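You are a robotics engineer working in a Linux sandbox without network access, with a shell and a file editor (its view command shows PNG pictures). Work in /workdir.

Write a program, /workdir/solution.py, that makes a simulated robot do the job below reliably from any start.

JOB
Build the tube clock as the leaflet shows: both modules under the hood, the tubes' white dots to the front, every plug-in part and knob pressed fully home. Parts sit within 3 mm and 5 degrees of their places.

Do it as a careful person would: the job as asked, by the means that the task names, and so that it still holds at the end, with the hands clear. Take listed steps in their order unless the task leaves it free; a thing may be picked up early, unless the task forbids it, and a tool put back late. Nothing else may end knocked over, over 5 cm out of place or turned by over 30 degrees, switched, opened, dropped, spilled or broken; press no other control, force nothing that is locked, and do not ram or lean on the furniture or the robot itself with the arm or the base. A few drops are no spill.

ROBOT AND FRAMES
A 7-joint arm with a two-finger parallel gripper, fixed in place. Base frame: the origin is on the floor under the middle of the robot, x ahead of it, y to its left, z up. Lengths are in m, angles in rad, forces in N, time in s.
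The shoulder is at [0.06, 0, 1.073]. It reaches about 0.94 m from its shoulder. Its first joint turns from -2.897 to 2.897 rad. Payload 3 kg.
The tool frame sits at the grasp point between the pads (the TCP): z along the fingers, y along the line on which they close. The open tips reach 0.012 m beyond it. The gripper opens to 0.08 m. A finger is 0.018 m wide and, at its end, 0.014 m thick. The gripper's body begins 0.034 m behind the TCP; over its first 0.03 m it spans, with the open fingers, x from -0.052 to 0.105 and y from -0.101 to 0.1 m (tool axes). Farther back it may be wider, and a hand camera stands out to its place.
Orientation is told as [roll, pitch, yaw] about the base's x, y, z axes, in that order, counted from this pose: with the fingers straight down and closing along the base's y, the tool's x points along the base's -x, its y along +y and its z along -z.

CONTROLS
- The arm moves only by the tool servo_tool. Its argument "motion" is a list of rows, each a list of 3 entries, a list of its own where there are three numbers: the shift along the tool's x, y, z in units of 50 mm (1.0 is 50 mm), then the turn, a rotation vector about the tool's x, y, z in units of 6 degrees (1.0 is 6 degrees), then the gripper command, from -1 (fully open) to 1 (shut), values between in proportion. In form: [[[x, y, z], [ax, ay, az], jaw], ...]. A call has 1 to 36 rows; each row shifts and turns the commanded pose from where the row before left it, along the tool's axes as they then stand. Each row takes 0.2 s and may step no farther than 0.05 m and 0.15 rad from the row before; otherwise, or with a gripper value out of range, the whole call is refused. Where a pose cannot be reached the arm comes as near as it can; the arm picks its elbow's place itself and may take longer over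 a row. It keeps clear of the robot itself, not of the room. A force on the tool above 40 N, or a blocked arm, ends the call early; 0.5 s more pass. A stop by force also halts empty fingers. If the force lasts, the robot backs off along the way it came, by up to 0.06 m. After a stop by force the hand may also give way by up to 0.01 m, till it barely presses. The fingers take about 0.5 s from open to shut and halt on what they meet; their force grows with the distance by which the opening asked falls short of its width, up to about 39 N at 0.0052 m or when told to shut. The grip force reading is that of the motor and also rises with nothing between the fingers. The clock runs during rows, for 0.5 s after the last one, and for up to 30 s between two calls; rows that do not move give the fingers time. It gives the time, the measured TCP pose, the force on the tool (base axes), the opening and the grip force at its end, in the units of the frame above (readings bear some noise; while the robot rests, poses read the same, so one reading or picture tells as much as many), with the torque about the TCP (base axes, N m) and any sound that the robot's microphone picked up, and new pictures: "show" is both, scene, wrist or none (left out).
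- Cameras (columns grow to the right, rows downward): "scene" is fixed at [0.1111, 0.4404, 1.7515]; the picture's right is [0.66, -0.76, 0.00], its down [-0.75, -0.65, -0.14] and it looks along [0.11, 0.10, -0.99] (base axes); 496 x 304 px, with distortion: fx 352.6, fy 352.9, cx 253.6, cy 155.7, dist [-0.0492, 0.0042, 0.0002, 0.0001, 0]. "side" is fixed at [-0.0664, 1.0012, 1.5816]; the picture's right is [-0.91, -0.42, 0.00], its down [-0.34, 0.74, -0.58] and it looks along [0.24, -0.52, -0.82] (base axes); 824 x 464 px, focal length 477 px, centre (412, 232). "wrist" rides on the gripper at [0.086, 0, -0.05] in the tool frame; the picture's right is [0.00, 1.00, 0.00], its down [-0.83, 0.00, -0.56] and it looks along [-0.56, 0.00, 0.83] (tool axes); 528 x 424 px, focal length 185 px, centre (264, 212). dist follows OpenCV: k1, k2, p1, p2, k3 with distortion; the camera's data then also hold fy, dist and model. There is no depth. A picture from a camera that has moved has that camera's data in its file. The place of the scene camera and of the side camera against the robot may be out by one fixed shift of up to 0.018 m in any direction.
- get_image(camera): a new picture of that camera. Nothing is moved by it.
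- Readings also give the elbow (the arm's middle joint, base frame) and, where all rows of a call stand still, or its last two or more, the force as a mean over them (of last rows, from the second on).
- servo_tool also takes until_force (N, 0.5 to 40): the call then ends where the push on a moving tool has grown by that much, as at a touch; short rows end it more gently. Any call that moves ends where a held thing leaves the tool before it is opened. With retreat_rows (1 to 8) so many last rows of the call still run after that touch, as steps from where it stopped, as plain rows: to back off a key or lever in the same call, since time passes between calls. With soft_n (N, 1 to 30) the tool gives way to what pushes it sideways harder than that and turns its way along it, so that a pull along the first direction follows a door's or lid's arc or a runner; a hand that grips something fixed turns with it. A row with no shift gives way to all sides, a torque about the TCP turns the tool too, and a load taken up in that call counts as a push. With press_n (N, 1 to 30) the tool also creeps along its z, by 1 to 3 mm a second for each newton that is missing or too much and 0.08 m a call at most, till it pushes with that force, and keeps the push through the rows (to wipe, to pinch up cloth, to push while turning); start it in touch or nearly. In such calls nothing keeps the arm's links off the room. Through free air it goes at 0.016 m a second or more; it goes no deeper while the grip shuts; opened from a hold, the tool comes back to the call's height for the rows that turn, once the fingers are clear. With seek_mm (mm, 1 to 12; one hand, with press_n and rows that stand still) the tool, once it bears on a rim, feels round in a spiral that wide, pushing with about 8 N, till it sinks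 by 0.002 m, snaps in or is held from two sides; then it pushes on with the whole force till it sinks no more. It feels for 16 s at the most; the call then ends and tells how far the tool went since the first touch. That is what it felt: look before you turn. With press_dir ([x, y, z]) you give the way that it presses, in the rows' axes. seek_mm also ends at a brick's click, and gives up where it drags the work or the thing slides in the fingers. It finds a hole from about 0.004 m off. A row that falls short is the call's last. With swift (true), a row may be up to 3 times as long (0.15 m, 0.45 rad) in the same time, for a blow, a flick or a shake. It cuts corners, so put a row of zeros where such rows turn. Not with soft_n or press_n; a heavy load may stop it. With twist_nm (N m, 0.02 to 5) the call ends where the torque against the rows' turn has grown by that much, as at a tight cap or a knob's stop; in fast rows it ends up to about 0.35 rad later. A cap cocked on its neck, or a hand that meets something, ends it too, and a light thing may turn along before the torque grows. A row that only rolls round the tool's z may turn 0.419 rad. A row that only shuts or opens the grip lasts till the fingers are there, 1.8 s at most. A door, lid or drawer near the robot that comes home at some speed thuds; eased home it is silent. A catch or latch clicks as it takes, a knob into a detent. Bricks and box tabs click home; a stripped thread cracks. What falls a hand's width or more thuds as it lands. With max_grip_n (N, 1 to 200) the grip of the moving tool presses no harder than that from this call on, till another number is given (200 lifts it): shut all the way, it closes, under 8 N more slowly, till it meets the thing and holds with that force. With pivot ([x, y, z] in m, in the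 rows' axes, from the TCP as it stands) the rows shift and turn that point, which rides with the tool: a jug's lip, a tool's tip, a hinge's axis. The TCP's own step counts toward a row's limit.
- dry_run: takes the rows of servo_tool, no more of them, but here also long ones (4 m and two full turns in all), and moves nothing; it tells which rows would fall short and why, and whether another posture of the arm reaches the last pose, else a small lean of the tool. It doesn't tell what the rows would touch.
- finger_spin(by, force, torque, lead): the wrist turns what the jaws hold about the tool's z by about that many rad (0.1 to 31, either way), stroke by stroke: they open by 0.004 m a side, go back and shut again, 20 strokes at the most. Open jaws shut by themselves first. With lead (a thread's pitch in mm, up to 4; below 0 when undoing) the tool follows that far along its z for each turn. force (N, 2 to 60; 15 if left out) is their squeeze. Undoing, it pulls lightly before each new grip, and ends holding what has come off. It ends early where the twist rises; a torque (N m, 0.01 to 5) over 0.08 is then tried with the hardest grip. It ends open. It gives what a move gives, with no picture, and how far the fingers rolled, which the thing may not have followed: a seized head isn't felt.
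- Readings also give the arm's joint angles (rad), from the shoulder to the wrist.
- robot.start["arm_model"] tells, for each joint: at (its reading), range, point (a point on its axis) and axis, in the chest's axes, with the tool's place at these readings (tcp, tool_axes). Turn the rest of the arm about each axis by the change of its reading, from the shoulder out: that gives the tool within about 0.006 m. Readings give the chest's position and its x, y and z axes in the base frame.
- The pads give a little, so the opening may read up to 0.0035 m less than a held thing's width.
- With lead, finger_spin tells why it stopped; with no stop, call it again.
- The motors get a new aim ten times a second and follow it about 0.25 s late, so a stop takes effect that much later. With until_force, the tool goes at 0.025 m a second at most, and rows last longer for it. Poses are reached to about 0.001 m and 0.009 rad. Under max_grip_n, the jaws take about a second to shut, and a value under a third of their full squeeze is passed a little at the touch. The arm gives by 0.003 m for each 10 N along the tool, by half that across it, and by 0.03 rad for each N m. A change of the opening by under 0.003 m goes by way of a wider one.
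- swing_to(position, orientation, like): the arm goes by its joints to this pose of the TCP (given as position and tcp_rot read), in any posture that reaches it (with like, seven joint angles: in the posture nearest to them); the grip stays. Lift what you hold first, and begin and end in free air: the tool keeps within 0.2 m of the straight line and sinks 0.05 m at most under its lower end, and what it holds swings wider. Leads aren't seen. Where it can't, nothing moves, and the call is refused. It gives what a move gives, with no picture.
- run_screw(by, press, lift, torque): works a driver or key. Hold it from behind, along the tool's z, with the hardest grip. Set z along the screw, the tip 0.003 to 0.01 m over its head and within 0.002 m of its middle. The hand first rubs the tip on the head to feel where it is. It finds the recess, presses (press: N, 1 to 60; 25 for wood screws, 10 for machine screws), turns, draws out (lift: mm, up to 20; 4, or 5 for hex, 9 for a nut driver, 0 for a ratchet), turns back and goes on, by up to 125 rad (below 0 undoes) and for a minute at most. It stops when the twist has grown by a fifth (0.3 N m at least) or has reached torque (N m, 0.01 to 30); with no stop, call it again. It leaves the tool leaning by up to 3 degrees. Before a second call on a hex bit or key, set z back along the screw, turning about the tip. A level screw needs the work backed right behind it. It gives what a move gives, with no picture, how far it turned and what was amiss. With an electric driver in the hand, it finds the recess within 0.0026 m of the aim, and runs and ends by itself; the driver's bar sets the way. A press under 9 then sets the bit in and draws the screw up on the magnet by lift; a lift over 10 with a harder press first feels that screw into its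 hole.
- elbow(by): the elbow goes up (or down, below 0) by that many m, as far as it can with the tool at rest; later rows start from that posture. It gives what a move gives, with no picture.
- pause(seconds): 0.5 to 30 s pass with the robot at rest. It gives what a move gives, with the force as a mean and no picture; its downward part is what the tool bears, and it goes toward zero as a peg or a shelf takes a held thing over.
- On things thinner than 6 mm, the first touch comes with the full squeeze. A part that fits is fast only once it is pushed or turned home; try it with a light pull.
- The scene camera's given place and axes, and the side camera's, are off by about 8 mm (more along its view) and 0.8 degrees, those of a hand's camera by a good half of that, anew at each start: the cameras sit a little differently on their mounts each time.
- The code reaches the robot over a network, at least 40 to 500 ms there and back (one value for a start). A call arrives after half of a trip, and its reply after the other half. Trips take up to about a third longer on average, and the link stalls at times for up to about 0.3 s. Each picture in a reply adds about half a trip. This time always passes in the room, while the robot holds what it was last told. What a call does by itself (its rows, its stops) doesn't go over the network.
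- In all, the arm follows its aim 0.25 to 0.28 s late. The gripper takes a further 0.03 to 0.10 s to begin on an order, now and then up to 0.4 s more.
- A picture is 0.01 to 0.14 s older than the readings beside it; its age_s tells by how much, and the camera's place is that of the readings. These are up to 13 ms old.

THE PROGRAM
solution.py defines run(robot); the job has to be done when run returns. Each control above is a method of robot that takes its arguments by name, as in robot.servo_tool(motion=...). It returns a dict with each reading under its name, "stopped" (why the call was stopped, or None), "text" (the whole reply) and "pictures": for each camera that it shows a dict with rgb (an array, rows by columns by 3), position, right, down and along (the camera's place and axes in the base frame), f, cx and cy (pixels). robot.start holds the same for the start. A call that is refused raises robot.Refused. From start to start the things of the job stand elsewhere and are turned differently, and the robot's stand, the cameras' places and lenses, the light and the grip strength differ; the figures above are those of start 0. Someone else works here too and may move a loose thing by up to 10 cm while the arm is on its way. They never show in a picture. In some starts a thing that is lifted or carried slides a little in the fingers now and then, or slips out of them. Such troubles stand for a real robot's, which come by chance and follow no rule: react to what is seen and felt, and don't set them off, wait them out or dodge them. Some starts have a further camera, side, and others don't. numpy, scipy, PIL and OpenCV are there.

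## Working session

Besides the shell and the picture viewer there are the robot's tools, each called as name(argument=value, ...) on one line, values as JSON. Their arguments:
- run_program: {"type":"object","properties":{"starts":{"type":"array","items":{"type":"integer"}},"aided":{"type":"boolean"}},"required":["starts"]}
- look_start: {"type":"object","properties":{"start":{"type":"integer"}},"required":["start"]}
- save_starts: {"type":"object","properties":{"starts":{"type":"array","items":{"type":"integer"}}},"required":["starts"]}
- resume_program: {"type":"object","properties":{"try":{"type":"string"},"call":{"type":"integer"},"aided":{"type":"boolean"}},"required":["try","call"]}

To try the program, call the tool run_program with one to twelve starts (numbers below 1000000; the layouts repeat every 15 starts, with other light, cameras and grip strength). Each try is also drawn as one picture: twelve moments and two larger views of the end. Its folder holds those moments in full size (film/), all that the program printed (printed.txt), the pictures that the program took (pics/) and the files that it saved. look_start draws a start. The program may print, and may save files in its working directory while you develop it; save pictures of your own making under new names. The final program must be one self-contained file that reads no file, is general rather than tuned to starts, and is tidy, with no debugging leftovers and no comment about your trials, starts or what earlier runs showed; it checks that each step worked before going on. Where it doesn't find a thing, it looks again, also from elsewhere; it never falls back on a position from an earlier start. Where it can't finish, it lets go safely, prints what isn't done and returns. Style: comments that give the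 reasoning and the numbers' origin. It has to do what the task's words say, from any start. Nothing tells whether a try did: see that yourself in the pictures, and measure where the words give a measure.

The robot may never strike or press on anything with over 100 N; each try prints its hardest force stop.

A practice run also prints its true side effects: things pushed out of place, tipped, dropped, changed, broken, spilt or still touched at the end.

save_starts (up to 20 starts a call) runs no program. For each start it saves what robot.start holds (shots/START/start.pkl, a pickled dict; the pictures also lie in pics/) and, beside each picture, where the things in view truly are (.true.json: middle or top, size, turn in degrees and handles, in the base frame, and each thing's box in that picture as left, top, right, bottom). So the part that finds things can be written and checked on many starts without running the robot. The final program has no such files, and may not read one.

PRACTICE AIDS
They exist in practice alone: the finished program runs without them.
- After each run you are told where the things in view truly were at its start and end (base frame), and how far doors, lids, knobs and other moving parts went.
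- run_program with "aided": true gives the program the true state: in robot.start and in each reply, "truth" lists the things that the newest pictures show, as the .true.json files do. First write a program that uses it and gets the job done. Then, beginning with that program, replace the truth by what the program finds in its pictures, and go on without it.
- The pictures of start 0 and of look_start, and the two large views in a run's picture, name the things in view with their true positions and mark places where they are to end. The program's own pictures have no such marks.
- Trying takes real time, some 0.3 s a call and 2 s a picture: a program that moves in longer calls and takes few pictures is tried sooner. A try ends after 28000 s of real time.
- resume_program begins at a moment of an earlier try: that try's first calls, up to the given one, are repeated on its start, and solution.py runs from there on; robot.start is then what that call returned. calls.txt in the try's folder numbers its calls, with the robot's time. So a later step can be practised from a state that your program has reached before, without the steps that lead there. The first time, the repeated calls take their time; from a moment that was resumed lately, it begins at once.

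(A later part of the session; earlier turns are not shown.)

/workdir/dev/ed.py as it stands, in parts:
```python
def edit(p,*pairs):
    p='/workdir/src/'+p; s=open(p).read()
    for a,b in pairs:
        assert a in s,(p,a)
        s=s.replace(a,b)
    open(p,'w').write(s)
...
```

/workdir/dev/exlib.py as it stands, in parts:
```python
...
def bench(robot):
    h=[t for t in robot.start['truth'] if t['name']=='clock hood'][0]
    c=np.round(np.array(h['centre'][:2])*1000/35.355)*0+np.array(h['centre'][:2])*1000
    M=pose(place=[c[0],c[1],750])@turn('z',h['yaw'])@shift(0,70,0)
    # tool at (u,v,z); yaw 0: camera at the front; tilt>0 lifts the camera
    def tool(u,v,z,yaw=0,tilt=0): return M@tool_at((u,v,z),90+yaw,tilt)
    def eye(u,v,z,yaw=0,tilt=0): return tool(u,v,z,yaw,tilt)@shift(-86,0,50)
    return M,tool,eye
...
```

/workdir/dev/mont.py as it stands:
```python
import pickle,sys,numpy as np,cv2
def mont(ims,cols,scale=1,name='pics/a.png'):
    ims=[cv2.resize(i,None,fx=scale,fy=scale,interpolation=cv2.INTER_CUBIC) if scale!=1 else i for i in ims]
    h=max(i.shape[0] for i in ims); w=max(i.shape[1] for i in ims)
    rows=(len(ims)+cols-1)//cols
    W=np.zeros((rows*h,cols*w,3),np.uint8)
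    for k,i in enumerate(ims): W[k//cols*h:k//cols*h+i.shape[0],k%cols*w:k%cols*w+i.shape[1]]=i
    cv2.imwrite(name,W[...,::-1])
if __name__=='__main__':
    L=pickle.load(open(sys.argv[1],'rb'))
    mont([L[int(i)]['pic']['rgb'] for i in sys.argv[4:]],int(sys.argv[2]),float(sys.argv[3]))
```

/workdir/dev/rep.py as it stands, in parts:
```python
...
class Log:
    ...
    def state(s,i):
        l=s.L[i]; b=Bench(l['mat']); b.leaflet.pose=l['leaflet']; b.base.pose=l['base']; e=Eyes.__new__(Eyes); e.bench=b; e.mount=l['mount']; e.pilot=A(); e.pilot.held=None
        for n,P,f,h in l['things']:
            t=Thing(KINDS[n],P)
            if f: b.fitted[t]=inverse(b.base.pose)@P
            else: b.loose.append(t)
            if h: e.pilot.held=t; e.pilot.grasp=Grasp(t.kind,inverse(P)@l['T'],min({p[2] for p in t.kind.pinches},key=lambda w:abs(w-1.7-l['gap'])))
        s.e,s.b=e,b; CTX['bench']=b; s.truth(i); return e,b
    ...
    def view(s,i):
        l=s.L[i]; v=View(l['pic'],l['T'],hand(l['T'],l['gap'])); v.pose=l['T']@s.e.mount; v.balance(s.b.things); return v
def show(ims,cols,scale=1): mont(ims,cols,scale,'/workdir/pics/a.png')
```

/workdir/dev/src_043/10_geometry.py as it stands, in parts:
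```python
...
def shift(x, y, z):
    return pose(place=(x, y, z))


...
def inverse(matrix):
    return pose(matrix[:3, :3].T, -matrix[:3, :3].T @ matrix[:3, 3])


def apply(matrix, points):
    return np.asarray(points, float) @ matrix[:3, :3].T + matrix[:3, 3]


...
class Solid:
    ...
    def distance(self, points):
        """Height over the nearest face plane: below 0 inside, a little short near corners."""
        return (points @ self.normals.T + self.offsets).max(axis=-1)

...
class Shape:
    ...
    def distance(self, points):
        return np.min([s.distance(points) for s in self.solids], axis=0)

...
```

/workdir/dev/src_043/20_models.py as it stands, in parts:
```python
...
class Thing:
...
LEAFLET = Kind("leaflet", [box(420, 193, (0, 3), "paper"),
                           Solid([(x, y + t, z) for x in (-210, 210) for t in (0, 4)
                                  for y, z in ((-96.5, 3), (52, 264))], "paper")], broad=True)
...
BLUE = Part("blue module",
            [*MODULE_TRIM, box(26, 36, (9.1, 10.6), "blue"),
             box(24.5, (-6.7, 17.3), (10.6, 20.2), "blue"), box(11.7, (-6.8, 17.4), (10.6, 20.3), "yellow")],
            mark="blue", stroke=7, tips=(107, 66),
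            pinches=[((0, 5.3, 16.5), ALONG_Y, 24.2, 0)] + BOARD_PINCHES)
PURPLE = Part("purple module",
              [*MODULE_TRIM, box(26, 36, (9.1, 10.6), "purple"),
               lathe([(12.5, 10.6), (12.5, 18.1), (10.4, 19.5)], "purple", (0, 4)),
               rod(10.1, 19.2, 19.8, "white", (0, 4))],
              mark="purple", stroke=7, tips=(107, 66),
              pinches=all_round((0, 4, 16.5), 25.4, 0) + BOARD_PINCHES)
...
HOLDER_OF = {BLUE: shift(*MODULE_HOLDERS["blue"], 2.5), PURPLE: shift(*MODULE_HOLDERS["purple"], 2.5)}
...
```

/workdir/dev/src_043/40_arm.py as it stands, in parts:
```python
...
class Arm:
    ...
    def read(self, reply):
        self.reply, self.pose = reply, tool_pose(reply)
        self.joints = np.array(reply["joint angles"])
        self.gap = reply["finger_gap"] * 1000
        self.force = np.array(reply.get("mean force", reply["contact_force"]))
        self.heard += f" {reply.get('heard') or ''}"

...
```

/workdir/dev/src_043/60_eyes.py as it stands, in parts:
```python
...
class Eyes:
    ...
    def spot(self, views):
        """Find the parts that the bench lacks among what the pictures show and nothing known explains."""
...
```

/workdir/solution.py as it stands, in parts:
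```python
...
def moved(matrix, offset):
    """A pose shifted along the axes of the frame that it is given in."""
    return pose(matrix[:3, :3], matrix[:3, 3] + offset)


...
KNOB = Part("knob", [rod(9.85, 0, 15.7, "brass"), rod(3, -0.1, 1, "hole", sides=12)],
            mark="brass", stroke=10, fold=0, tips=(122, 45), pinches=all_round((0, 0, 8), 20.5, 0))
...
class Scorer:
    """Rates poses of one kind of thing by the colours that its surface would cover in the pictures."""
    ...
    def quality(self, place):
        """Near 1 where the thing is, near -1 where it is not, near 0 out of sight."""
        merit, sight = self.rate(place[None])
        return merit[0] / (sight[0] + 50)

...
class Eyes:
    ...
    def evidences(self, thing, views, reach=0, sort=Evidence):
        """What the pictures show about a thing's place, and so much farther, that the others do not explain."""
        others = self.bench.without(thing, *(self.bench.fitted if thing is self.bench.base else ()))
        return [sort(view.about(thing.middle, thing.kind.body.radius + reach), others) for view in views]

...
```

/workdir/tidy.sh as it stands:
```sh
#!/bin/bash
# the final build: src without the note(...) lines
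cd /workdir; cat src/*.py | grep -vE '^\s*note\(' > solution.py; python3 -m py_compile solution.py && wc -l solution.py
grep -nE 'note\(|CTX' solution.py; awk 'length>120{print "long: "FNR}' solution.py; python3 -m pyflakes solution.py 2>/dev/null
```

```bash
cd /workdir && cat src/60_eyes.py
```

```text
# ---------------------------------------------------------------------------
# Looking
# ---------------------------------------------------------------------------

# Pictures that cover the bench twice: the point looked at (mat's frame), the heading (0 is towards
# the back) and the tool's tilt. The unlike headings and tilts also fix the camera's place on the hand.
SURVEY = [((0, -20), 0, -20), ((-260, 0), 0, 0), ((-270, 20), 110, -10), ((-40, 30), 90, 25),
          ((0, 50), 180, 0), ((260, 20), 130, 15), ((270, 0), -20, 0)]
FLAT = np.array([1, 1, 0, 0, 0, 1])  # the freedom of a thing that slides on the mat


class Eyes:
    """Takes pictures with the hand's camera and keeps the bench up to date by them."""

    def __init__(self, pilot, start):
        self.pilot, self.arm, self.bench = pilot, pilot.arm, pilot.bench
        self.mount = inverse(tool_pose(start)) @ camera_pose(start["pictures"]["wrist"])

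    def snap(self):
        arm, pilot = self.arm, self.pilot
        arm.move([], rest=1, show="wrist")
        if pilot.held:
            pilot.held.pose = arm.pose @ inverse(pilot.grasp.pose)
        view = View(arm.reply["pictures"]["wrist"], arm.pose, hand(arm.pose, arm.gap))
        view.pose = arm.pose @ self.mount
        view.balance(self.bench.things)
        return view

    def hidden(self, target, eyes):
        """For each place of the camera, the share of the 30 mm about a point that known things hide."""
        hits = [np.any([np.isfinite(thing.kind.body.cast(apply(inverse(thing.pose), point),
                                                         unit(eyes - point) @ thing.pose[:3, :3])[0])
                        for thing in self.bench.things if thing.kind not in (TABLE, MAT, LEAFLET)], axis=0)
                for point in target + 15 * np.array([(0, 0, 0), ALONG_X, -ALONG_X, ALONG_Y, -ALONG_Y])]
        return np.mean(hits, axis=0)

    def viewpoints(self, target, yaw, tilt, distance, unhidden):
        """Free poses, with their joint angles, from which the camera faces a point; those most as asked first."""
        obstacles, tools, costs = self.pilot.airspace(), [], []
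        changes = itertools.product(range(-160, 181, 20), (0, -15, -30, 15, 30), (1, 1.15, 1.3, 1.6))
        for swerve, slant, stretch in changes:
            tool = tool_at((0, 0, 0), yaw + swerve, tilt + slant)
            tools.append(moved(tool, target - apply(tool @ self.mount, UP * distance * stretch)))
            costs.append(abs(swerve) + 1.5 * abs(slant) + 120 * stretch)
        if unhidden:
            costs += 120 * self.hidden(target, (np.array(tools) @ self.mount)[:, :3, 3])
        for tool in np.array(tools)[np.argsort(costs, kind="stable")]:
            if obstacles.gap(self.pilot.movers(tool)) > 13:
                joints = self.pilot.kinematics.posture(tool)
                if joints is not None and self.pilot.gap_at(joints, obstacles) > 12:
                    yield tool, joints

    def look(self, target, yaw, tilt=0, distance=150, unhidden=False):
        viewpoints = itertools.islice(self.viewpoints(target, yaw, tilt, distance, unhidden), 0, 30, 5)
        if not any(self.pilot.reach(*viewpoint) for viewpoint in viewpoints):
            raise Setback("there is no place to look from")
        return self.snap()

    def sweep(self, swerve=0):
        """The survey's pictures; a swerve takes them from other sides."""
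        mat = self.bench.mat.pose
        return [self.look(apply(mat, (*point, 0)), heading(mat[:3, 1]) + yaw + swerve, tilt, 310)
                for point, yaw, tilt in SURVEY]

    def evidences(self, thing, views, reach=0, sort=Evidence):
        """What the pictures show about a thing's place, and so much farther, that the others do not explain."""
        others = self.bench.without(thing, *(self.bench.fitted if thing is self.bench.base else ()))
        return [sort(view.about(thing.middle, thing.kind.body.radius + reach), others) for view in views]

    def nudge(self, thing, views, spread, axes=np.eye(3), reaches=(3, 2, 2)):
        """Fit a thing's edges to the pictures by shifts and turns about its middle. Gives the share found."""
        start, frame = thing.pose, pose(axes, thing.middle)
        subjects = [thing] + (list(self.bench.fitted) if thing is self.bench.base else [])

        def place(numbers):
            thing.pose = frame @ twist(numbers) @ inverse(frame) @ start
            if thing is self.bench.base:
                self.bench.put_base(thing.pose)

        numbers, share = adjust(views, subjects, self.bench.things, place, np.maximum(spread, 1e-3), reaches)
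        place(numbers)
        return share

    def slide(self, kind, evidences, xs, ys, yaw, height=0):
        """The best pose for a large thing that lies flat, within bounds in the mat's frame, and its quality."""
        scorer, count = Scorer(kind, evidences, 400), 1500
        places = np.c_[RANDOM.uniform(*xs, count), RANDOM.uniform(*ys, count), np.full(count, height)]
        guesses = self.bench.mat.pose @ poses_at(yaws(RANDOM.uniform(-yaw, yaw, count)), places=places)
        best = scorer.climb(guesses, FLAT * [15, 15, 0, 0, 0, 6], rounds=10, keep=16, budget=128)
        return best, scorer.quality(best)

    def find_base(self, views):
        """Find the base anywhere near the mat's middle; a hood that is fitted counts as a piece of it."""
        bench = self.bench
        hoods = [thing for thing in bench.loose if thing.kind is HOOD]
        kind = COVERED if any(thing.kind is HOOD for thing in bench.fitted) else BASE
        evidences = [Evidence(view, [bench.table, bench.mat, bench.holders, bench.leaflet, *hoods]) for view in views]
        place, quality = self.slide(kind, evidences, (-150, 150), (-100, 170), 40)
        stayed = Scorer(kind, evidences, 400).quality(bench.base.pose)
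        note("base", quality, stayed, untwist(inverse(bench.base.pose) @ place))
        if quality < 0.1 and stayed < 0.1:
            raise Setback("the base is not in sight")
        # Colours place it to a few mm only, so the known place is kept if it does about as well.
        if stayed < quality - 0.05:
            bench.put_base(place)

    def find_hood(self, views):
        """Find the hood on the mat, on the base or, however it leans, on other things."""
        bench = self.bench
        evidences = [Evidence(view, bench.things) for view in views]
        scorer, lift_out = Scorer(HOOD, evidences, 400), functools.partial(bench.lift_out, HOOD)
        # Its ends look alike; a turn of under 90 degrees keeps the side in front that was there.
        flat = [self.slide(HOOD, evidences, (-330, 330), (-200, 200), 85, height)[0] for height in (0, 0, 35)]
        guesses = np.repeat(flat + [raised(bench.base.pose, 22)], 5, axis=0)
        hood = Thing(HOOD, scorer.climb(guesses, [6, 6, 6, 8, 3, 2], keep=20, budget=200, mend=lift_out))
        note("hood", scorer.quality(hood.pose), hood)
        if scorer.quality(hood.pose) < 0.3:
            raise Setback("the hood is not in sight")
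        bench.loose.append(hood)
        self.nudge(hood, views, [5, 5, 5, 10, 2, 2], reaches=(5, 5, 3, 2))
        note("hood", CTX["share"], hood)
        return hood

    def find_large_things(self, views):
        """See afresh where the hood and the base are."""
        bench = self.bench
        # The hood comes first, as it may hide much of the base.
        hood = self.find_hood(views) if bench.lacking(HOOD) else None
        self.find_base(views)
        self.nudge(bench.base, views, FLAT * [5, 5, 0, 0, 0, 2], reaches=(5, 3, 2, 2))
        note("base", CTX["share"], bench.base)
        if hood:
            bench.add(hood)

    def stand_up(self, thing, within):
        """A thing that seems to lean by only a little stands on its flat end. True if this one does."""
        upright = lean(thing.pose) < within
        if upright:
            thing.pose = poses_at(yaws([heading(thing.pose[:3, 0])]), thing.kind.body.middle, thing.middle)[0]
        return upright

    def calibrate(self, views):
        """Find the mat, base and hood closely, and with them the camera's true place on the hand."""
        bench = self.bench
        mat, mount = bench.mat.pose, self.mount

        def place_mat(numbers):
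            bench.put_mat(mat @ twist([*numbers[:3], 0, 0, numbers[3]]))

        place_mat(adjust(views, [bench.mat], [bench.table, bench.mat], place_mat, [40, 40, 30, 3], (28, 16, 8, 5))[0])
        for view in views:
            view.balance([bench.table, bench.mat])
        evidences = [Evidence(view, [bench.table, bench.mat, bench.holders]) for view in views]
        leaflet, quality = self.slide(LEAFLET, evidences, (-300, 300), (245, 450), 30, -10)
        if quality > 0.2:
            bench.leaflet.pose = leaflet
        self.find_base(views)
        hood, quality = self.slide(HOOD, evidences, (-150, 150), (-150, 120), 60)
        if quality < 0.2:
            raise Setback("the hood is not in sight")
        bench.loose = [Thing(HOOD, hood)]
        mat = bench.mat.pose
        base, hood = inverse(mat) @ bench.base.pose, inverse(mat) @ hood

        def place(numbers):
            place_mat(numbers)
            bench.put_base(bench.mat.pose @ base @ twist([*numbers[4:6], 0, 0, 0, numbers[6]]))
            bench.loose[0].pose = bench.mat.pose @ hood @ twist([*numbers[7:9], 0, 0, 0, numbers[9]])
            self.mount = mount @ twist(numbers[10:])
            for view in views:
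                view.pose = view.tool @ self.mount

        numbers, share = adjust(views, [bench.mat, bench.holders, bench.base, bench.loose[0]], bench.things, place,
                                [5, 5, 8, 1] + [5, 5, 2] * 2 + [5] * 3 + [1] * 3, (8, 5, 3, 2, 2))
        place(numbers)
        note("calibrated", share, untwist(inverse(mount) @ self.mount))
        if share < 0.5:
            raise Setback("the pictures do not agree")
        bench.leaflet.pose = bench.mat.pose @ inverse(mat) @ bench.leaflet.pose
        self.nudge(bench.leaflet, views, FLAT * [8, 8, 0, 0, 0, 3], reaches=(8, 5, 3))
        note("leaflet", bench.leaflet)

    def spot(self, views):
        """Find the parts that the bench lacks among what the pictures show and nothing known explains."""
        bench = self.bench
        evidences = [Evidence(view, bench.things) for view in views]
        # A grid over the table as far as a part could have been moved or have rolled.
        points = apply(bench.mat.pose, np.mgrid[-500:501:4, -240:290:4, -2:80:7].reshape(3, -1).T)
        points = points[LEAFLET.body.distance(apply(inverse(bench.leaflet.pose), points)) > 10]
        located = [evidence.locate((evidence.projection @ np.c_[points, np.ones(len(points))].T).astype(np.float32))
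                   for evidence in evidences]
        witnesses = sum(seen.astype(np.float32) for _, seen in located)
        for kind in KIT:
            tried, misses = np.zeros(len(points), bool), 0
            while bench.lacking(kind) and misses < 3 and kind is not HOOD:
                votes = sum(cv2.blur(evidence.favour(kind.mark), (3, 3)).ravel()[index] * seen
                            for evidence, (index, seen) in zip(evidences, located)) / (witnesses + 1)
                mark = points[np.where(tried, -1, votes).argmax()]
                tried |= np.linalg.norm(points - mark, axis=1) < 25
                note("seed", kind.name, apply(inverse(bench.mat.pose), mark), votes.max())
                # From afar the tubes and the lamp are the same dark colour.
                thing = self.inspect(mark, [kind] + [LAMP] * (kind is TUBE and bench.lacking(LAMP)))
                if thing:
                    for evidence in evidences:
                        evidence.explain(thing)
                else:
                    misses += 1

    def inspect(self, point, kinds):
        """Look closely at a point from three sides. A part of these kinds that is there joins the bench."""
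        bench = self.bench
        views = [self.look(point, heading(bench.mat.pose[:3, 1]) + side, -10, unhidden=True) for side in (0, 100, -130)]
        evidences = [Evidence(view.about(point, 70), bench.things) for view in views]
        for kind in kinds:
            thing = self.recognise(kind, point, evidences)
            if thing:
                bench.loose.append(thing)
                if self.align(thing, views) > 0.45:
                    self.orient(thing, views)
                    bench.add(thing)
                    note("  fine", thing, thing.oriented)
                    return thing
                bench.forget(thing)
        return None

    def recognise(self, kind, point, evidences):
        """The part that best explains the pictures with any of its solids at a point, or None."""
        scorer, count = Scorer(kind, evidences), 6000
        search = functools.partial(scorer.climb, spread=[3, 3, 3, 14, 14, 20], rounds=18,
                                   mend=functools.partial(self.bench.lift_out, kind))
        anchors = RANDOM.choice([solid.middle for solid in kind.looks.solids], count)
        best = search(poses_at(resting(kind, count), anchors, point + RANDOM.normal(0, 6, (count, 3))))
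        if kind is LAMP:
            # All that shows well of a lamp is its foot; once that is found, the glass is swung about it.
            foot = (0, 0, 13)
            best = search(np.concatenate([[best], poses_at(resting(kind, count), np.array(foot), apply(best, foot))]))
        note("quality", scorer.quality(best))
        return Thing(kind, best) if scorer.quality(best) > 0.2 else None

    def align(self, thing, views):
        """Fit a part that the colours have found to its edges. Gives the share of them that shows."""
        starts, fits = [thing.pose], []
        if thing.kind is KNOB:
            # A knob covers about the same pixels however it lies; only the rims of its ends tell.
            rotations = np.concatenate([[np.eye(3)], yaws(range(0, 180, 20)) @ turn("x", 90)[:3, :3]])
            starts += list(poses_at(rotations, KNOB.body.middle, thing.middle))
        for start in starts:
            thing.pose = start
            fits.append((self.nudge(thing, views, [2, 2, 2, 6, 6, 6]), thing.pose))
        share, thing.pose = max(fits, key=lambda fit: fit[0])
        note("found", share, thing)
        return share

    def orient(self, thing, views):
        """Settle what the outline leaves open: which end of a knob is up, and where a tube's dot is."""
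        kind = thing.kind
        if kind is KNOB:
            ends = [thing.pose, thing.pose @ shift(0, 0, 15.7) @ turn("x", 180)]
            note("  bore", [[self.bore_shows(thing, end, view) for view in views] for end in ends])
            thing.pose = max(ends, key=lambda end: sum(self.bore_shows(thing, end, view) for view in views))
        upright = self.stand_up(thing, 8 if kind is KNOB else 4)
        if upright:
            self.nudge(thing, views, [2, 2, 2, 0, 0, 4])
        thing.oriented = kind is not TUBE
        if kind is TUBE:
            self.find_dot(thing, views)
            # The dot's edges tell the turn to half a degree, but only when seen from straight ahead.
            for _ in range(3 * upright):
                facing = heading(thing.pose[:3, 1])
                views = views + [self.look(apply(thing.pose, (0, 0, 25)), facing, -20)]
                if self.find_dot(thing, views) and (views[-1].eye - thing.middle) @ thing.pose[:3, 1] < -60:
                    thing.oriented = True
                    self.nudge(thing, views[-1:], [0.3, 0.3, 0.3, 0, 0, 4])
                    break

    def bore_shows(self, knob, place, view):
        """Above 0 if a picture shows a knob's bore where this pose puts it, below 0 if it shows a plain end."""
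        rings = np.array([yaws(range(0, 360, 45)) @ (radius * ALONG_X) for radius in (1, 2.5, 5.5)])
        pixels, things = view.project(apply(place, rings)), self.bench.things
        facing = unit(place[:3, 3] - view.eye) @ place[:3, 2]
        if facing < 0.25 or (view.trace(pixels.reshape(-1, 2), things)[1] != things.index(knob)).any():
            return 0
        # Sheen gives a plain end any brightness, but evenly to 7 %; the bore differs from its rim by 30 % or more.
        light = np.log(view.sample(pixels).sum(axis=2) + 10)
        return facing * (np.sqrt(np.mean((light[:2] - np.median(light[2])) ** 2)) - 0.2)

    def find_dot(self, tube, views):
        """Turn a tube to where its dot fits the pictures best. True if the dot shows."""
        poses = tube.pose @ poses_at(yaws(np.arange(0, 360, 2)))
        merit = Scorer(DOT, self.evidences(tube, views, sort=Likeness), 8000).rate(poses)[0]
        note("  detail", merit.max(), merit.min())
        tube.pose = poses[merit.argmax()]
        return merit.max() > 0.5

    def missing(self, views):
        """The parts whose places the pictures show, and show to be empty."""
        gone = []
        for thing in self.bench.loose + list(self.bench.fitted):
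            near = [view for view in views if view.contains(view.project(thing.middle), 10)
                    and np.linalg.norm(view.eye - thing.middle) < 420]
            if near and thing is not self.pilot.held:
                merit, sight = Scorer(thing.kind, self.evidences(thing, near)).rate(thing.pose[None])
                note("  watch", merit[0] / (sight[0] + 50), sight[0], thing, only=merit[0] < 0)
                if merit[0] < -0.25 * (sight[0] + 50):
                    gone.append(thing)
        return gone

    def confirm(self, thing, view):
        """Whether a picture shows a thing within 3 mm of its believed place, which it then corrects."""
        before = thing.pose
        share = self.nudge(thing, [view], FLAT * [2, 2, 0, 0, 0, 1])
        note("confirm", thing.kind.name, share, untwist(inverse(before) @ thing.pose))
        # Sheen on a module's board can hide most of its edges; its colours then have to vouch for it.
        shows = share > 0.4 or (thing.kind in HOLDER_OF
                                and Scorer(thing.kind, self.evidences(thing, [view])).quality(thing.pose) > 0.2)
        return shows and apart(before, thing.pose)[0] < 3

    def check_grasp(self, view):
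        """Correct the grasp by a picture of the part in the hand. Gives how far it has slid and swung, or None.

        One picture tells distance poorly, but the pads leave only two freedoms: to slide down
        between them and to swing about the line on which they close.
        """
        pilot, thing, expected = self.pilot, self.pilot.held, self.pilot.held.pose
        across = view.tool[:3, 1]
        ahead = unit(np.cross(across, -UP))
        frame = pose(np.c_[ahead, across, np.cross(ahead, across)], apply(expected, pilot.grasp.contact.mean(axis=0)))

        def slipped(numbers):
            return frame @ turn("y", numbers[4]) @ twist(numbers * (np.arange(6) != 4)) @ inverse(frame) @ expected

        def refined(start):
            def place(numbers):
                thing.pose = slipped(start + numbers)

            spread = [0.5 if thing.kind is HOOD else 0.05, 0.2, 1.5, 0.3, 2, 0.3]
            numbers, share = adjust([view], [thing], self.bench.things, place, spread, (3, 2, 2))
            return share, start + numbers

        share, slip = refined(np.zeros(6))
        if share < 0.65:
            # Edges lead to the right pose from 2 mm away; a wide swing is found by the colours first.
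            slips = np.array([(0, 0, slide, 0, swing, 0) for slide in range(-2, 32) for swing in range(-120, 121, 4)])
            scorer = Scorer(thing.kind, self.evidences(thing, [view], 45))
            starts = [slips[scorer.rate(np.array([slipped(slip) for slip in slips]))[0].argmax()]]
            starts += [np.array([0, 0, slide, 0, 0, 0]) for slide in (-3, *range(3, 22, 3))]
            share, slip = max([(share + 0.1, slip)] + [refined(start) for start in starts], key=lambda fit: fit[0])
        note("in hand", share, slip)
        if share < 0.42:
            return None
        # A slip of under 2 mm and 5 degrees is as likely the picture's error as real, so half of it is taken.
        thing.pose = slipped(slip / 2 if abs(slip[2]) < 2 and abs(slip[4]) < 5 else slip)
        pilot.grasp = Grasp(thing.kind, inverse(thing.pose) @ view.tool, pilot.grasp.width)
        return abs(slip[2]), abs(slip[4])
```

```bash
cd /workdir && cat dev/rep.py | head -50; grep -n "def distance" -B1 -A9 src/10_geometry.py; grep -n "def quality" -A8 src/30_vision.py; awk -F/ '$1>=280 && $1<=420' runs/044_start212/notes.txt | cut -c1-200
```

```text
from core import *
class A: pass
KINDS={k.name:k for k in KIT}
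class Log:
    def __init__(s,run):
        s.D=pickle.load(open(glob.glob(f'/workdir/runs/{run}*')[0]+'/log.pkl','rb')); s.L=s.D['log']
    def state(s,i):
        l=s.L[i]; b=Bench(l['mat']); b.leaflet.pose=l['leaflet']; b.base.pose=l['base']; e=Eyes.__new__(Eyes); e.bench=b; e.mount=l['mount']; e.pilot=A(); e.pilot.held=None
        for n,P,f,h in l['things']:
            t=Thing(KINDS[n],P)
            if f: b.fitted[t]=inverse(b.base.pose)@P
            else: b.loose.append(t)
            if h: e.pilot.held=t; e.pilot.grasp=Grasp(t.kind,inverse(P)@l['T'],min({p[2] for p in t.kind.pinches},key=lambda w:abs(w-1.7-l['gap'])))
        s.e,s.b=e,b; CTX['bench']=b; s.truth(i); return e,b
    def truth(s,i): CTX['truth']=dict(enumerate(s.L[i]['truth'] or []))
    def view(s,i):
        l=s.L[i]; v=View(l['pic'],l['T'],hand(l['T'],l['gap'])); v.pose=l['T']@s.e.mount; v.balance(s.b.things); return v
def show(ims,cols,scale=1): mont(ims,cols,scale,'/workdir/pics/a.png')
102-
103:    def distance(self, points):
104-        """Height over the nearest face plane: below 0 inside, a little short near corners."""
105-        return (points @ self.normals.T + self.offsets).max(axis=-1)
106-
107-    def surface(self, spacing):
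108-        """Points spread evenly over the faces, with their normals."""
109-        a, b, c = self.points[self.triangles].transpose(1, 0, 2)
110-        area = np.cumsum(np.linalg.norm(np.cross(b - a, c - a), axis=1) / 2)
111-        index = np.arange(max(12, int(self.area / spacing ** 2))) + 0.5
112-        which = np.searchsorted(area, index / len(index) * area[-1])
--
167-
168:    def distance(self, points):
169-        return np.min([s.distance(points) for s in self.solids], axis=0)
170-
171-    def surface(self, spacing):
172-        """Points on the outside, with their normals, solid numbers and areas."""
173-        found = []
174-        for i, solid in enumerate(self.solids):
175-            points, normals = solid.surface(spacing)
176-            outside = self.distance(points + 0.05 * normals) > 0
177-            count, area = outside.sum(), solid.area / len(points)
201:    def quality(self, place):
202-        """Near 1 where the thing is, near -1 where it is not, near 0 out of sight."""
203-        merit, sight = self.rate(place[None])
204-        return merit[0] / (sight[0] + 50)
205-
206-    def climb(self, poses, spread, axes=np.eye(3), rounds=14, keep=60, budget=720, mend=lambda poses: poses):
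207-        """The best pose. Each of the best guesses is varied by itself; fewer stay in from round to round.
208-
209-        spread gives the first variation as shifts (mm) and turns (degrees) along the axes.
281/129/41 sits 0.99 0.96 <blue (-112.7 59.9 26.1) t0.9 y0.2 err(-1.3 -0.6 -0.3) t2 y0>
281/129/41 plug <purple (-224.9 -84.9 3) t0.0 y-0.3 err(0.6 -0.4 0.3) t0 y0> [cost 6.0 tcp(0 4 24.5) tilt 0 (y90 t0 o41 c0.0) -> (112.2 59.8 26) t0 (y90 t0 o41 c0.0)]
285/132/42 confirm purple module 0.84 (0.5 0 0 0 0 0.1)
294/137/42 gripped 22.70 25.40 (0.14 0.05 0.04) (-0.5 -0.2 0.1 0 0.1 0.2)
301/141/43 carried <purple (112.7 59.8 91.1) t0.0 y0.2 err(-0.6 0.5 -3.4) t4 y10> 22.70
301/141/43 in hand 0.27 (0 0.1 2.9 0.4 -1.9 -0.1)
301/141/43       ->  <purple (112.7 59.2 72) t0.2 y0.3 err(-0.7 1.1 15.7) t4 y10> 1.81
301/141/43 SETBACK the purple module does not show in the hand as it should (112.3 63.8 115.5) (-0.24 -0.18 -0.08) 22.70
334/157/50 hood 0.83 <hood (-1.2 -69.8 0.6) t1.3 y0.1 err(-1.3 -0.4 0.1) t0 y0>
334/157/50 hood 0.73 <hood (-0.1 -69.7 0.3) t0.2 y0.0 err(-0.23 -0.01 -0.19) t0 y0>
334/157/50 base 0.61 0.59 (0.4 1.9 0 0 0 0.1)
334/157/50 base 0.67 <base (0 60 0) t0.0 y0.0 err(-0.22 -0.34 0.45) t0 y0>
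334/157/50 put right <purple (207.7 -64.6 184.6) t0.2 y-134.7 err(-0.5 1 -2.9) t3 y-125> [cost 5.6 tcp(-0.4 4 24.4) tilt 0 held -> (-225 -85 2.5) t0 (y90 t0 o41 c2.0)] True
344/159/51 carried <purple (-225 -85.1 97.9) t0.1 y0.1 err(-0.2 -0.1 -3.2) t4 y10> 22.70
344/159/51 in hand 0.48 (0 -0.7 1.5 0.2 6.9 -0.2)
344/159/51       ->  <purple (-222.9 -84.3 96.5) t7.1 y0.4 err(0.7 -0.9 -1.7) t4 y10> 1.48
344/159/51 SETBACK the purple module has slid by 2 mm and swung by 7 degrees (-225.5 -81.1 122.3) (0.05 -0.08 0.15) 22.70
344/159/51 plug <purple (-222.9 -84.3 96.5) t7.1 y0.4 err(0.7 -0.9 -1.7) t4 y10> [cost 7.4 tcp(0.6 3.3 25.9) tilt 7 held -> (112 60 26) t0 (y90 t7 o41 c2.0)]
347/161/52 carried <purple (112.3 59.8 91.2) t0.4 y-0.1 err(0.9 -0.3 -1.6) t9 y10> 22.70
347/161/52 in hand 0.50 (0 -0.1 -0.1 0 0.6 0)
347/161/52       ->  <purple (112.3 59.9 91.2) t0.4 y-0.1 err(0.9 -0.4 -1.7) t9 y10> 1.47
347/161/52 confirm base 0.65 (-0.5 -0.5 0 0 0 0.1)
355/166/52   touch 0 0.21 8.39
357/167/52    pressed 0.34 7.99 (-0.4 -1.9 8.8) (-0.07 0.03 0) []
364/168/52     STOP stopped in row 8: it sank and bears again, or is held from t wo sides; the commanded pose is now the measured one
364/168/52     MOVE press sinks {'spin': 1.5, 'rest': 8, 'press_n': 10, 'seek_mm': 4} (0.3 -1 8.2) (111.9 63.3 60.4)
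364/168/52    pressed 0.11 8.53 (0.3 -1 8.2) (-0.01 0.03 0) []
366/170/53 carried <purple (111.4 59.4 41.1) t0.8 y-0.6 err(-0.7 -0.6 -1.4) t3 y9> 22.70
366/170/53 in hand 0.41 (0 -0.1 -0.1 -0.1 4.4 0)
366/170/53       ->  <purple (110.7 59.5 21.3) t1.1 y-0.7 err(1.1 -1 18.3) t3 y9> 1.47
366/170/53 SETBACK the purple module does not show in the hand as it should (112 62.9 67) (-0.08 0.27 -0.09) 22.70
402/187/60 hood 0.85 <hood (-0.2 -69.7 0.3) t0.5 y-0.2 err(-0.18 0.16 -0.23) t0 y0>
402/187/60 hood 0.71 <hood (-0.1 -69.7 0.3) t0.1 y-0.1 err(-0.25 0.07 -0.24) t0 y0>
402/187/60 base 0.65 0.64 (0.4 0.8 0 0 0 0.2)
402/187/60 base 0.65 <base (0 59.6 0) t0.0 y-0.2 err(-0.2 -0.8 0.4) t0 y0>
402/187/60 put right <purple (240.5 -86.9 183.7) t7.0 y-109.2 err(0.2 -0.4 -2) t4 y-100> [cost 5.8 tcp(0.6 3.2 25.9) tilt 7 held -> (320 -73 0) t0 (y30 t7 o41 c0.0)] False
411/189/61 carried <purple (319.8 -73.4 94.9) t0.2 y-60.2 err(0.2 -0.7 -1.3) t4 y-50> 22.70
411/189/61 in hand 0.46 (0 0.1 0.5 0.4 0.9 -0.2)
411/189/61       ->  <purple (319.9 -73.6 94.6) t0.3 y-60.0 err(0.3 -0.7 -1) t4 y-50> 1.51
418/192/61 set down (-0.8 0 -2.4 -0.3 -0.2 0.1) (-2.1 -1.1 3)
```

```bash
cd /workdir && cmp solution.py dev/solution_043.py && diff -rq src dev/src_043 && echo "solution and src = 043"; cat dev/core.py | head -20
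cat > dev/t_knob.py <<'E'
from rep import *
import time
g=Log('044_start213')
# the confirm pictures: colour quality at the true place, and at places where the knob is not
for i in (127,144,193):
    e,b=g.state(i); v=g.view(i)
    k=[t for t in b.loose if t.kind is KNOB][0]; P=k.pose; out=[]
    for d in ((0,0),(3,0),(0,3),(6,0),(0,6),(-6,0),(0,-6),(10,0),(0,10),(-10,0),(0,-10),(30,0),(0,30)):
        k.pose=moved(P,(*d,0)); out.append(round(float(Scorer(KNOB,e.evidences(k,[v])).quality(k.pose)),2))
    print(i,out)
E
cd dev && timeout 200 python3 t_knob.py
```

```text
solution and src = 043
import pickle,sys,glob,time,json
sys.path.insert(0,'/workdir/dev')
from mont import mont
for _f in sorted(glob.glob('/workdir/src/*.py'))+['/workdir/dev/note.py']: exec(compile(open(_f).read(),_f,'exec'))
np.set_printoptions(precision=2,suppress=True,linewidth=160)
def overlay(view,things,subjects,centre,r,s,reach=2,gain=1.0):
    c=np.round(view.project(np.array(centre,float))).astype(int) if len(centre)==3 else np.array(centre)
    rx,ry=(r,r) if np.isscalar(r) else r
    A=np.array([[s,0,-(c[0]-rx)*s],[0,s,-(c[1]-ry)*s]],float)
    im=cv2.warpAffine(np.clip(view.rgb/view.gain*gain,0,255).astype(np.uint8),A,(int(2*rx*s),int(2*ry*s)),flags=cv2.INTER_CUBIC)
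    for t in subjects:
        e=Edges(view,t,things,reach)
        if not len(e.points): continue
        m=e.misfit()
        for p,w,d in zip(e.pixels,e.weight,m):
            q=A@np.r_[p,1]; cv2.circle(im,(int(q[0]*16),int(q[1]*16)),int(16*max(.6,s/5)),(0,255,0) if w>0 and abs(d)<.7 else (255,0,0),-1,cv2.LINE_AA,4)
    return im[::-1,::-1].copy()
def ortho(view,M,us,vs,z,s,plane='uv'):
    U,V=np.meshgrid(np.arange(us[0],us[1],1/s),np.arange(vs[1],vs[0],-1/s))
    P=np.dstack([U,V,0*U+z]) if plane=='uv' else np.dstack([U,0*U+z,V]) if plane=='uz' else np.dstack([0*U+z,U,V])
127 [0.32, 0.24, 0.29, 0.09, 0.13, 0.05, 0.07, -0.05, -0.04, -0.1, -0.1, -0.51, -0.62]
144 [0.3, 0.21, 0.22, 0.07, 0.11, 0.06, 0.07, -0.08, -0.08, -0.11, -0.09, -0.5, -0.63]
193 [0.31, 0.2, 0.24, 0.05, 0.12, 0.07, 0.05, -0.09, -0.04, -0.09, -0.09, -0.52, -0.62]
```

```bash
cd /workdir && cat > dev/t_spot.py <<'E'
from rep import *
import re,io
for run in sys.argv[1:]:
    g=Log(run)
    lines=open(glob.glob(f'/workdir/runs/{run}*')[0]+'/notes.txt').read().split('\n')
    ends=[int(l.split()[0].split('/')[2]) for p,l in zip(lines,lines[1:]) if ' seed ' in l and (' base 0' in p or 'leaflet' in p)]
    for n in ends:
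        e,b=g.state(n); views=[g.view(i) for i in range(n-7,n)]
        T={}
        for i in range(n-7,n):
            for t in g.L[i]['truth'] or []: T[(t['name'],tuple(np.round(t['centre'],2)))]=t
        found=[]; out=[]
        def inspect(mark,kinds):
            for k in kinds:
                for t in T.values():
                    c=np.array(t['centre'])*1000
                    if k.name.split()[0].replace('knob','brass') in t['name'] and np.linalg.norm(c-mark)<35 and not any(np.linalg.norm(c-x.middle)<8 for x in b.loose+list(b.fitted)):
                        th=Thing(k,shift(*(c-k.body.middle))); b.loose.append(th); out.append(k.name[0].upper()); return th
            out.append('miss'+fmt(apply(inverse(b.mat.pose),mark)))
        e.inspect=inspect; CTX['out']=io.StringIO(); t0=time.time()
        e.spot(views); print(run,n,' '.join(out),f'{time.time()-t0:.1f}s')
E
cd dev; echo before; timeout 200 python3 t_spot.py 044_start213; cd ..
python3 - <<'E'
import sys; sys.path.insert(0,'dev')
from ed import *
edit('60_eyes.py',
('''        points = points[LEAFLET.body.distance(apply(inverse(bench.leaflet.pose), points)) > 10]
''','''        # The leaflet's drawings and the plate on the base's front have the colours of parts.
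        for thing, margin in ((bench.leaflet, 10), (bench.base, 4)):
            points = points[thing.kind.body.distance(apply(inverse(thing.pose), points)) > margin]
'''),
('''        # Sheen on a module's board can hide most of its edges; its colours then have to vouch for it.
        shows = share > 0.4 or (thing.kind in HOLDER_OF
''','''        # Sheen can hide most edges of a module or a knob; its colours then have to vouch for it.
        shows = share > 0.4 or (thing.kind in (BLUE, PURPLE, KNOB)
'''))
E
cd dev; echo after; timeout 400 python3 t_spot.py 044_start213 044_start214 044_start211 044_start223 044_start212
python3 - <<'E'
from rep import *
g=Log('044_start213'); e,b=g.state(118)
show([g.L[118]['pic']['rgb'][::-1,::-1].copy(), g.L[127]['pic']['rgb'][::-1,::-1].copy()],2)
E
```

```text
before
044_start213 7 B P K K N N N C N 1.9s
044_start213 92 K 0.8s
044_start213 103 K 0.8s
044_start213 118 miss(-8 16 12) miss(28 16 12) K 0.9s
044_start213 135 miss(-12 16 12) miss(24 16 12) K 0.9s
044_start213 152 miss(28 16 12) miss(-28 16 12) miss(0 16 12) 0.9s
044_start213 168 miss(0 16 12) miss(28 16 12) miss(-28 16 12) 0.9s
044_start213 184 miss(-20 16 12) miss(32 16 12) K 0.9s
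044_start213 201 miss(-28 16 12) miss(8 16 12) K 0.9s
after
044_start213 7 B P K K N N N C N 2.2s
044_start213 92 K 1.3s
044_start213 103 K 1.2s
044_start213 118 K 1.3s
044_start213 135 K 1.2s
044_start213 152 miss(-304 -168 75) K 1.3s
044_start213 168 K 1.3s
044_start213 184 K 1.2s
044_start213 201 K 1.3s
044_start214 7 B P K K N N N N C 2.2s
044_start211 7 B P K K N N N N C 2.3s
044_start211 78 K 1.2s
044_start223 7 B P K K N N C N N 2.2s
044_start223 93 K 1.3s
044_start212 7 B P K K N N N C N 2.1s
```

View /workdir/pics/a.png

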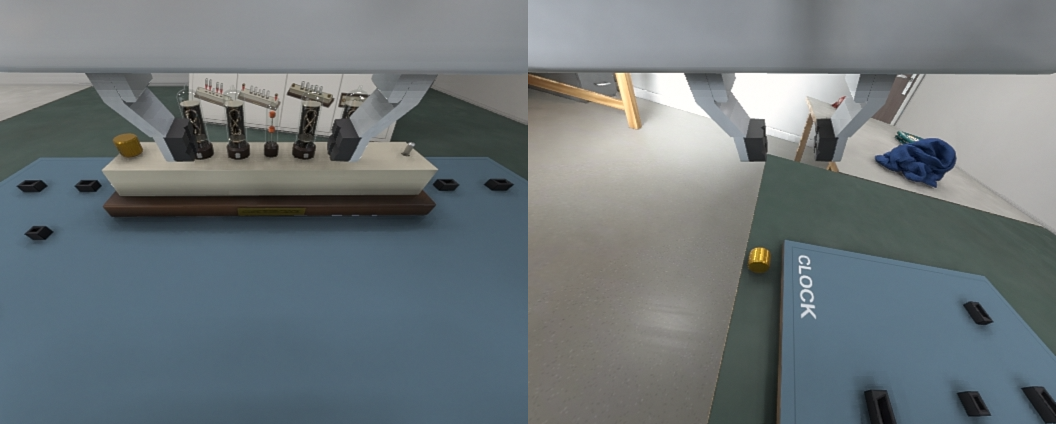

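```bash
cd /workdir && ./tidy.sh; diff dev/solution_043.py solution.py; cp solution.py dev/solution_045.py; rm -rf dev/src_045; cp -r src dev/src_045
grep -nE "truth|open\(|pickle|\btrial|\brun [0-9]|start [0-9]" solution.py
```

```text
2209 solution.py
1364c1364,1366
<         points = points[LEAFLET.body.distance(apply(inverse(bench.leaflet.pose), points)) > 10]
---
>         # The leaflet's drawings and the plate on the base's front have the colours of parts.
>         for thing, margin in ((bench.leaflet, 10), (bench.base, 4)):
>             points = points[thing.kind.body.distance(apply(inverse(thing.pose), points)) > margin]
1480,1481c1482,1483
<         # Sheen on a module's board can hide most of its edges; its colours then have to vouch for it.
<         shows = share > 0.4 or (thing.kind in HOLDER_OF
---
>         # Sheen can hide most edges of a module or a knob; its colours then have to vouch for it.
>         shows = share > 0.4 or (thing.kind in (BLUE, PURPLE, KNOB)
```

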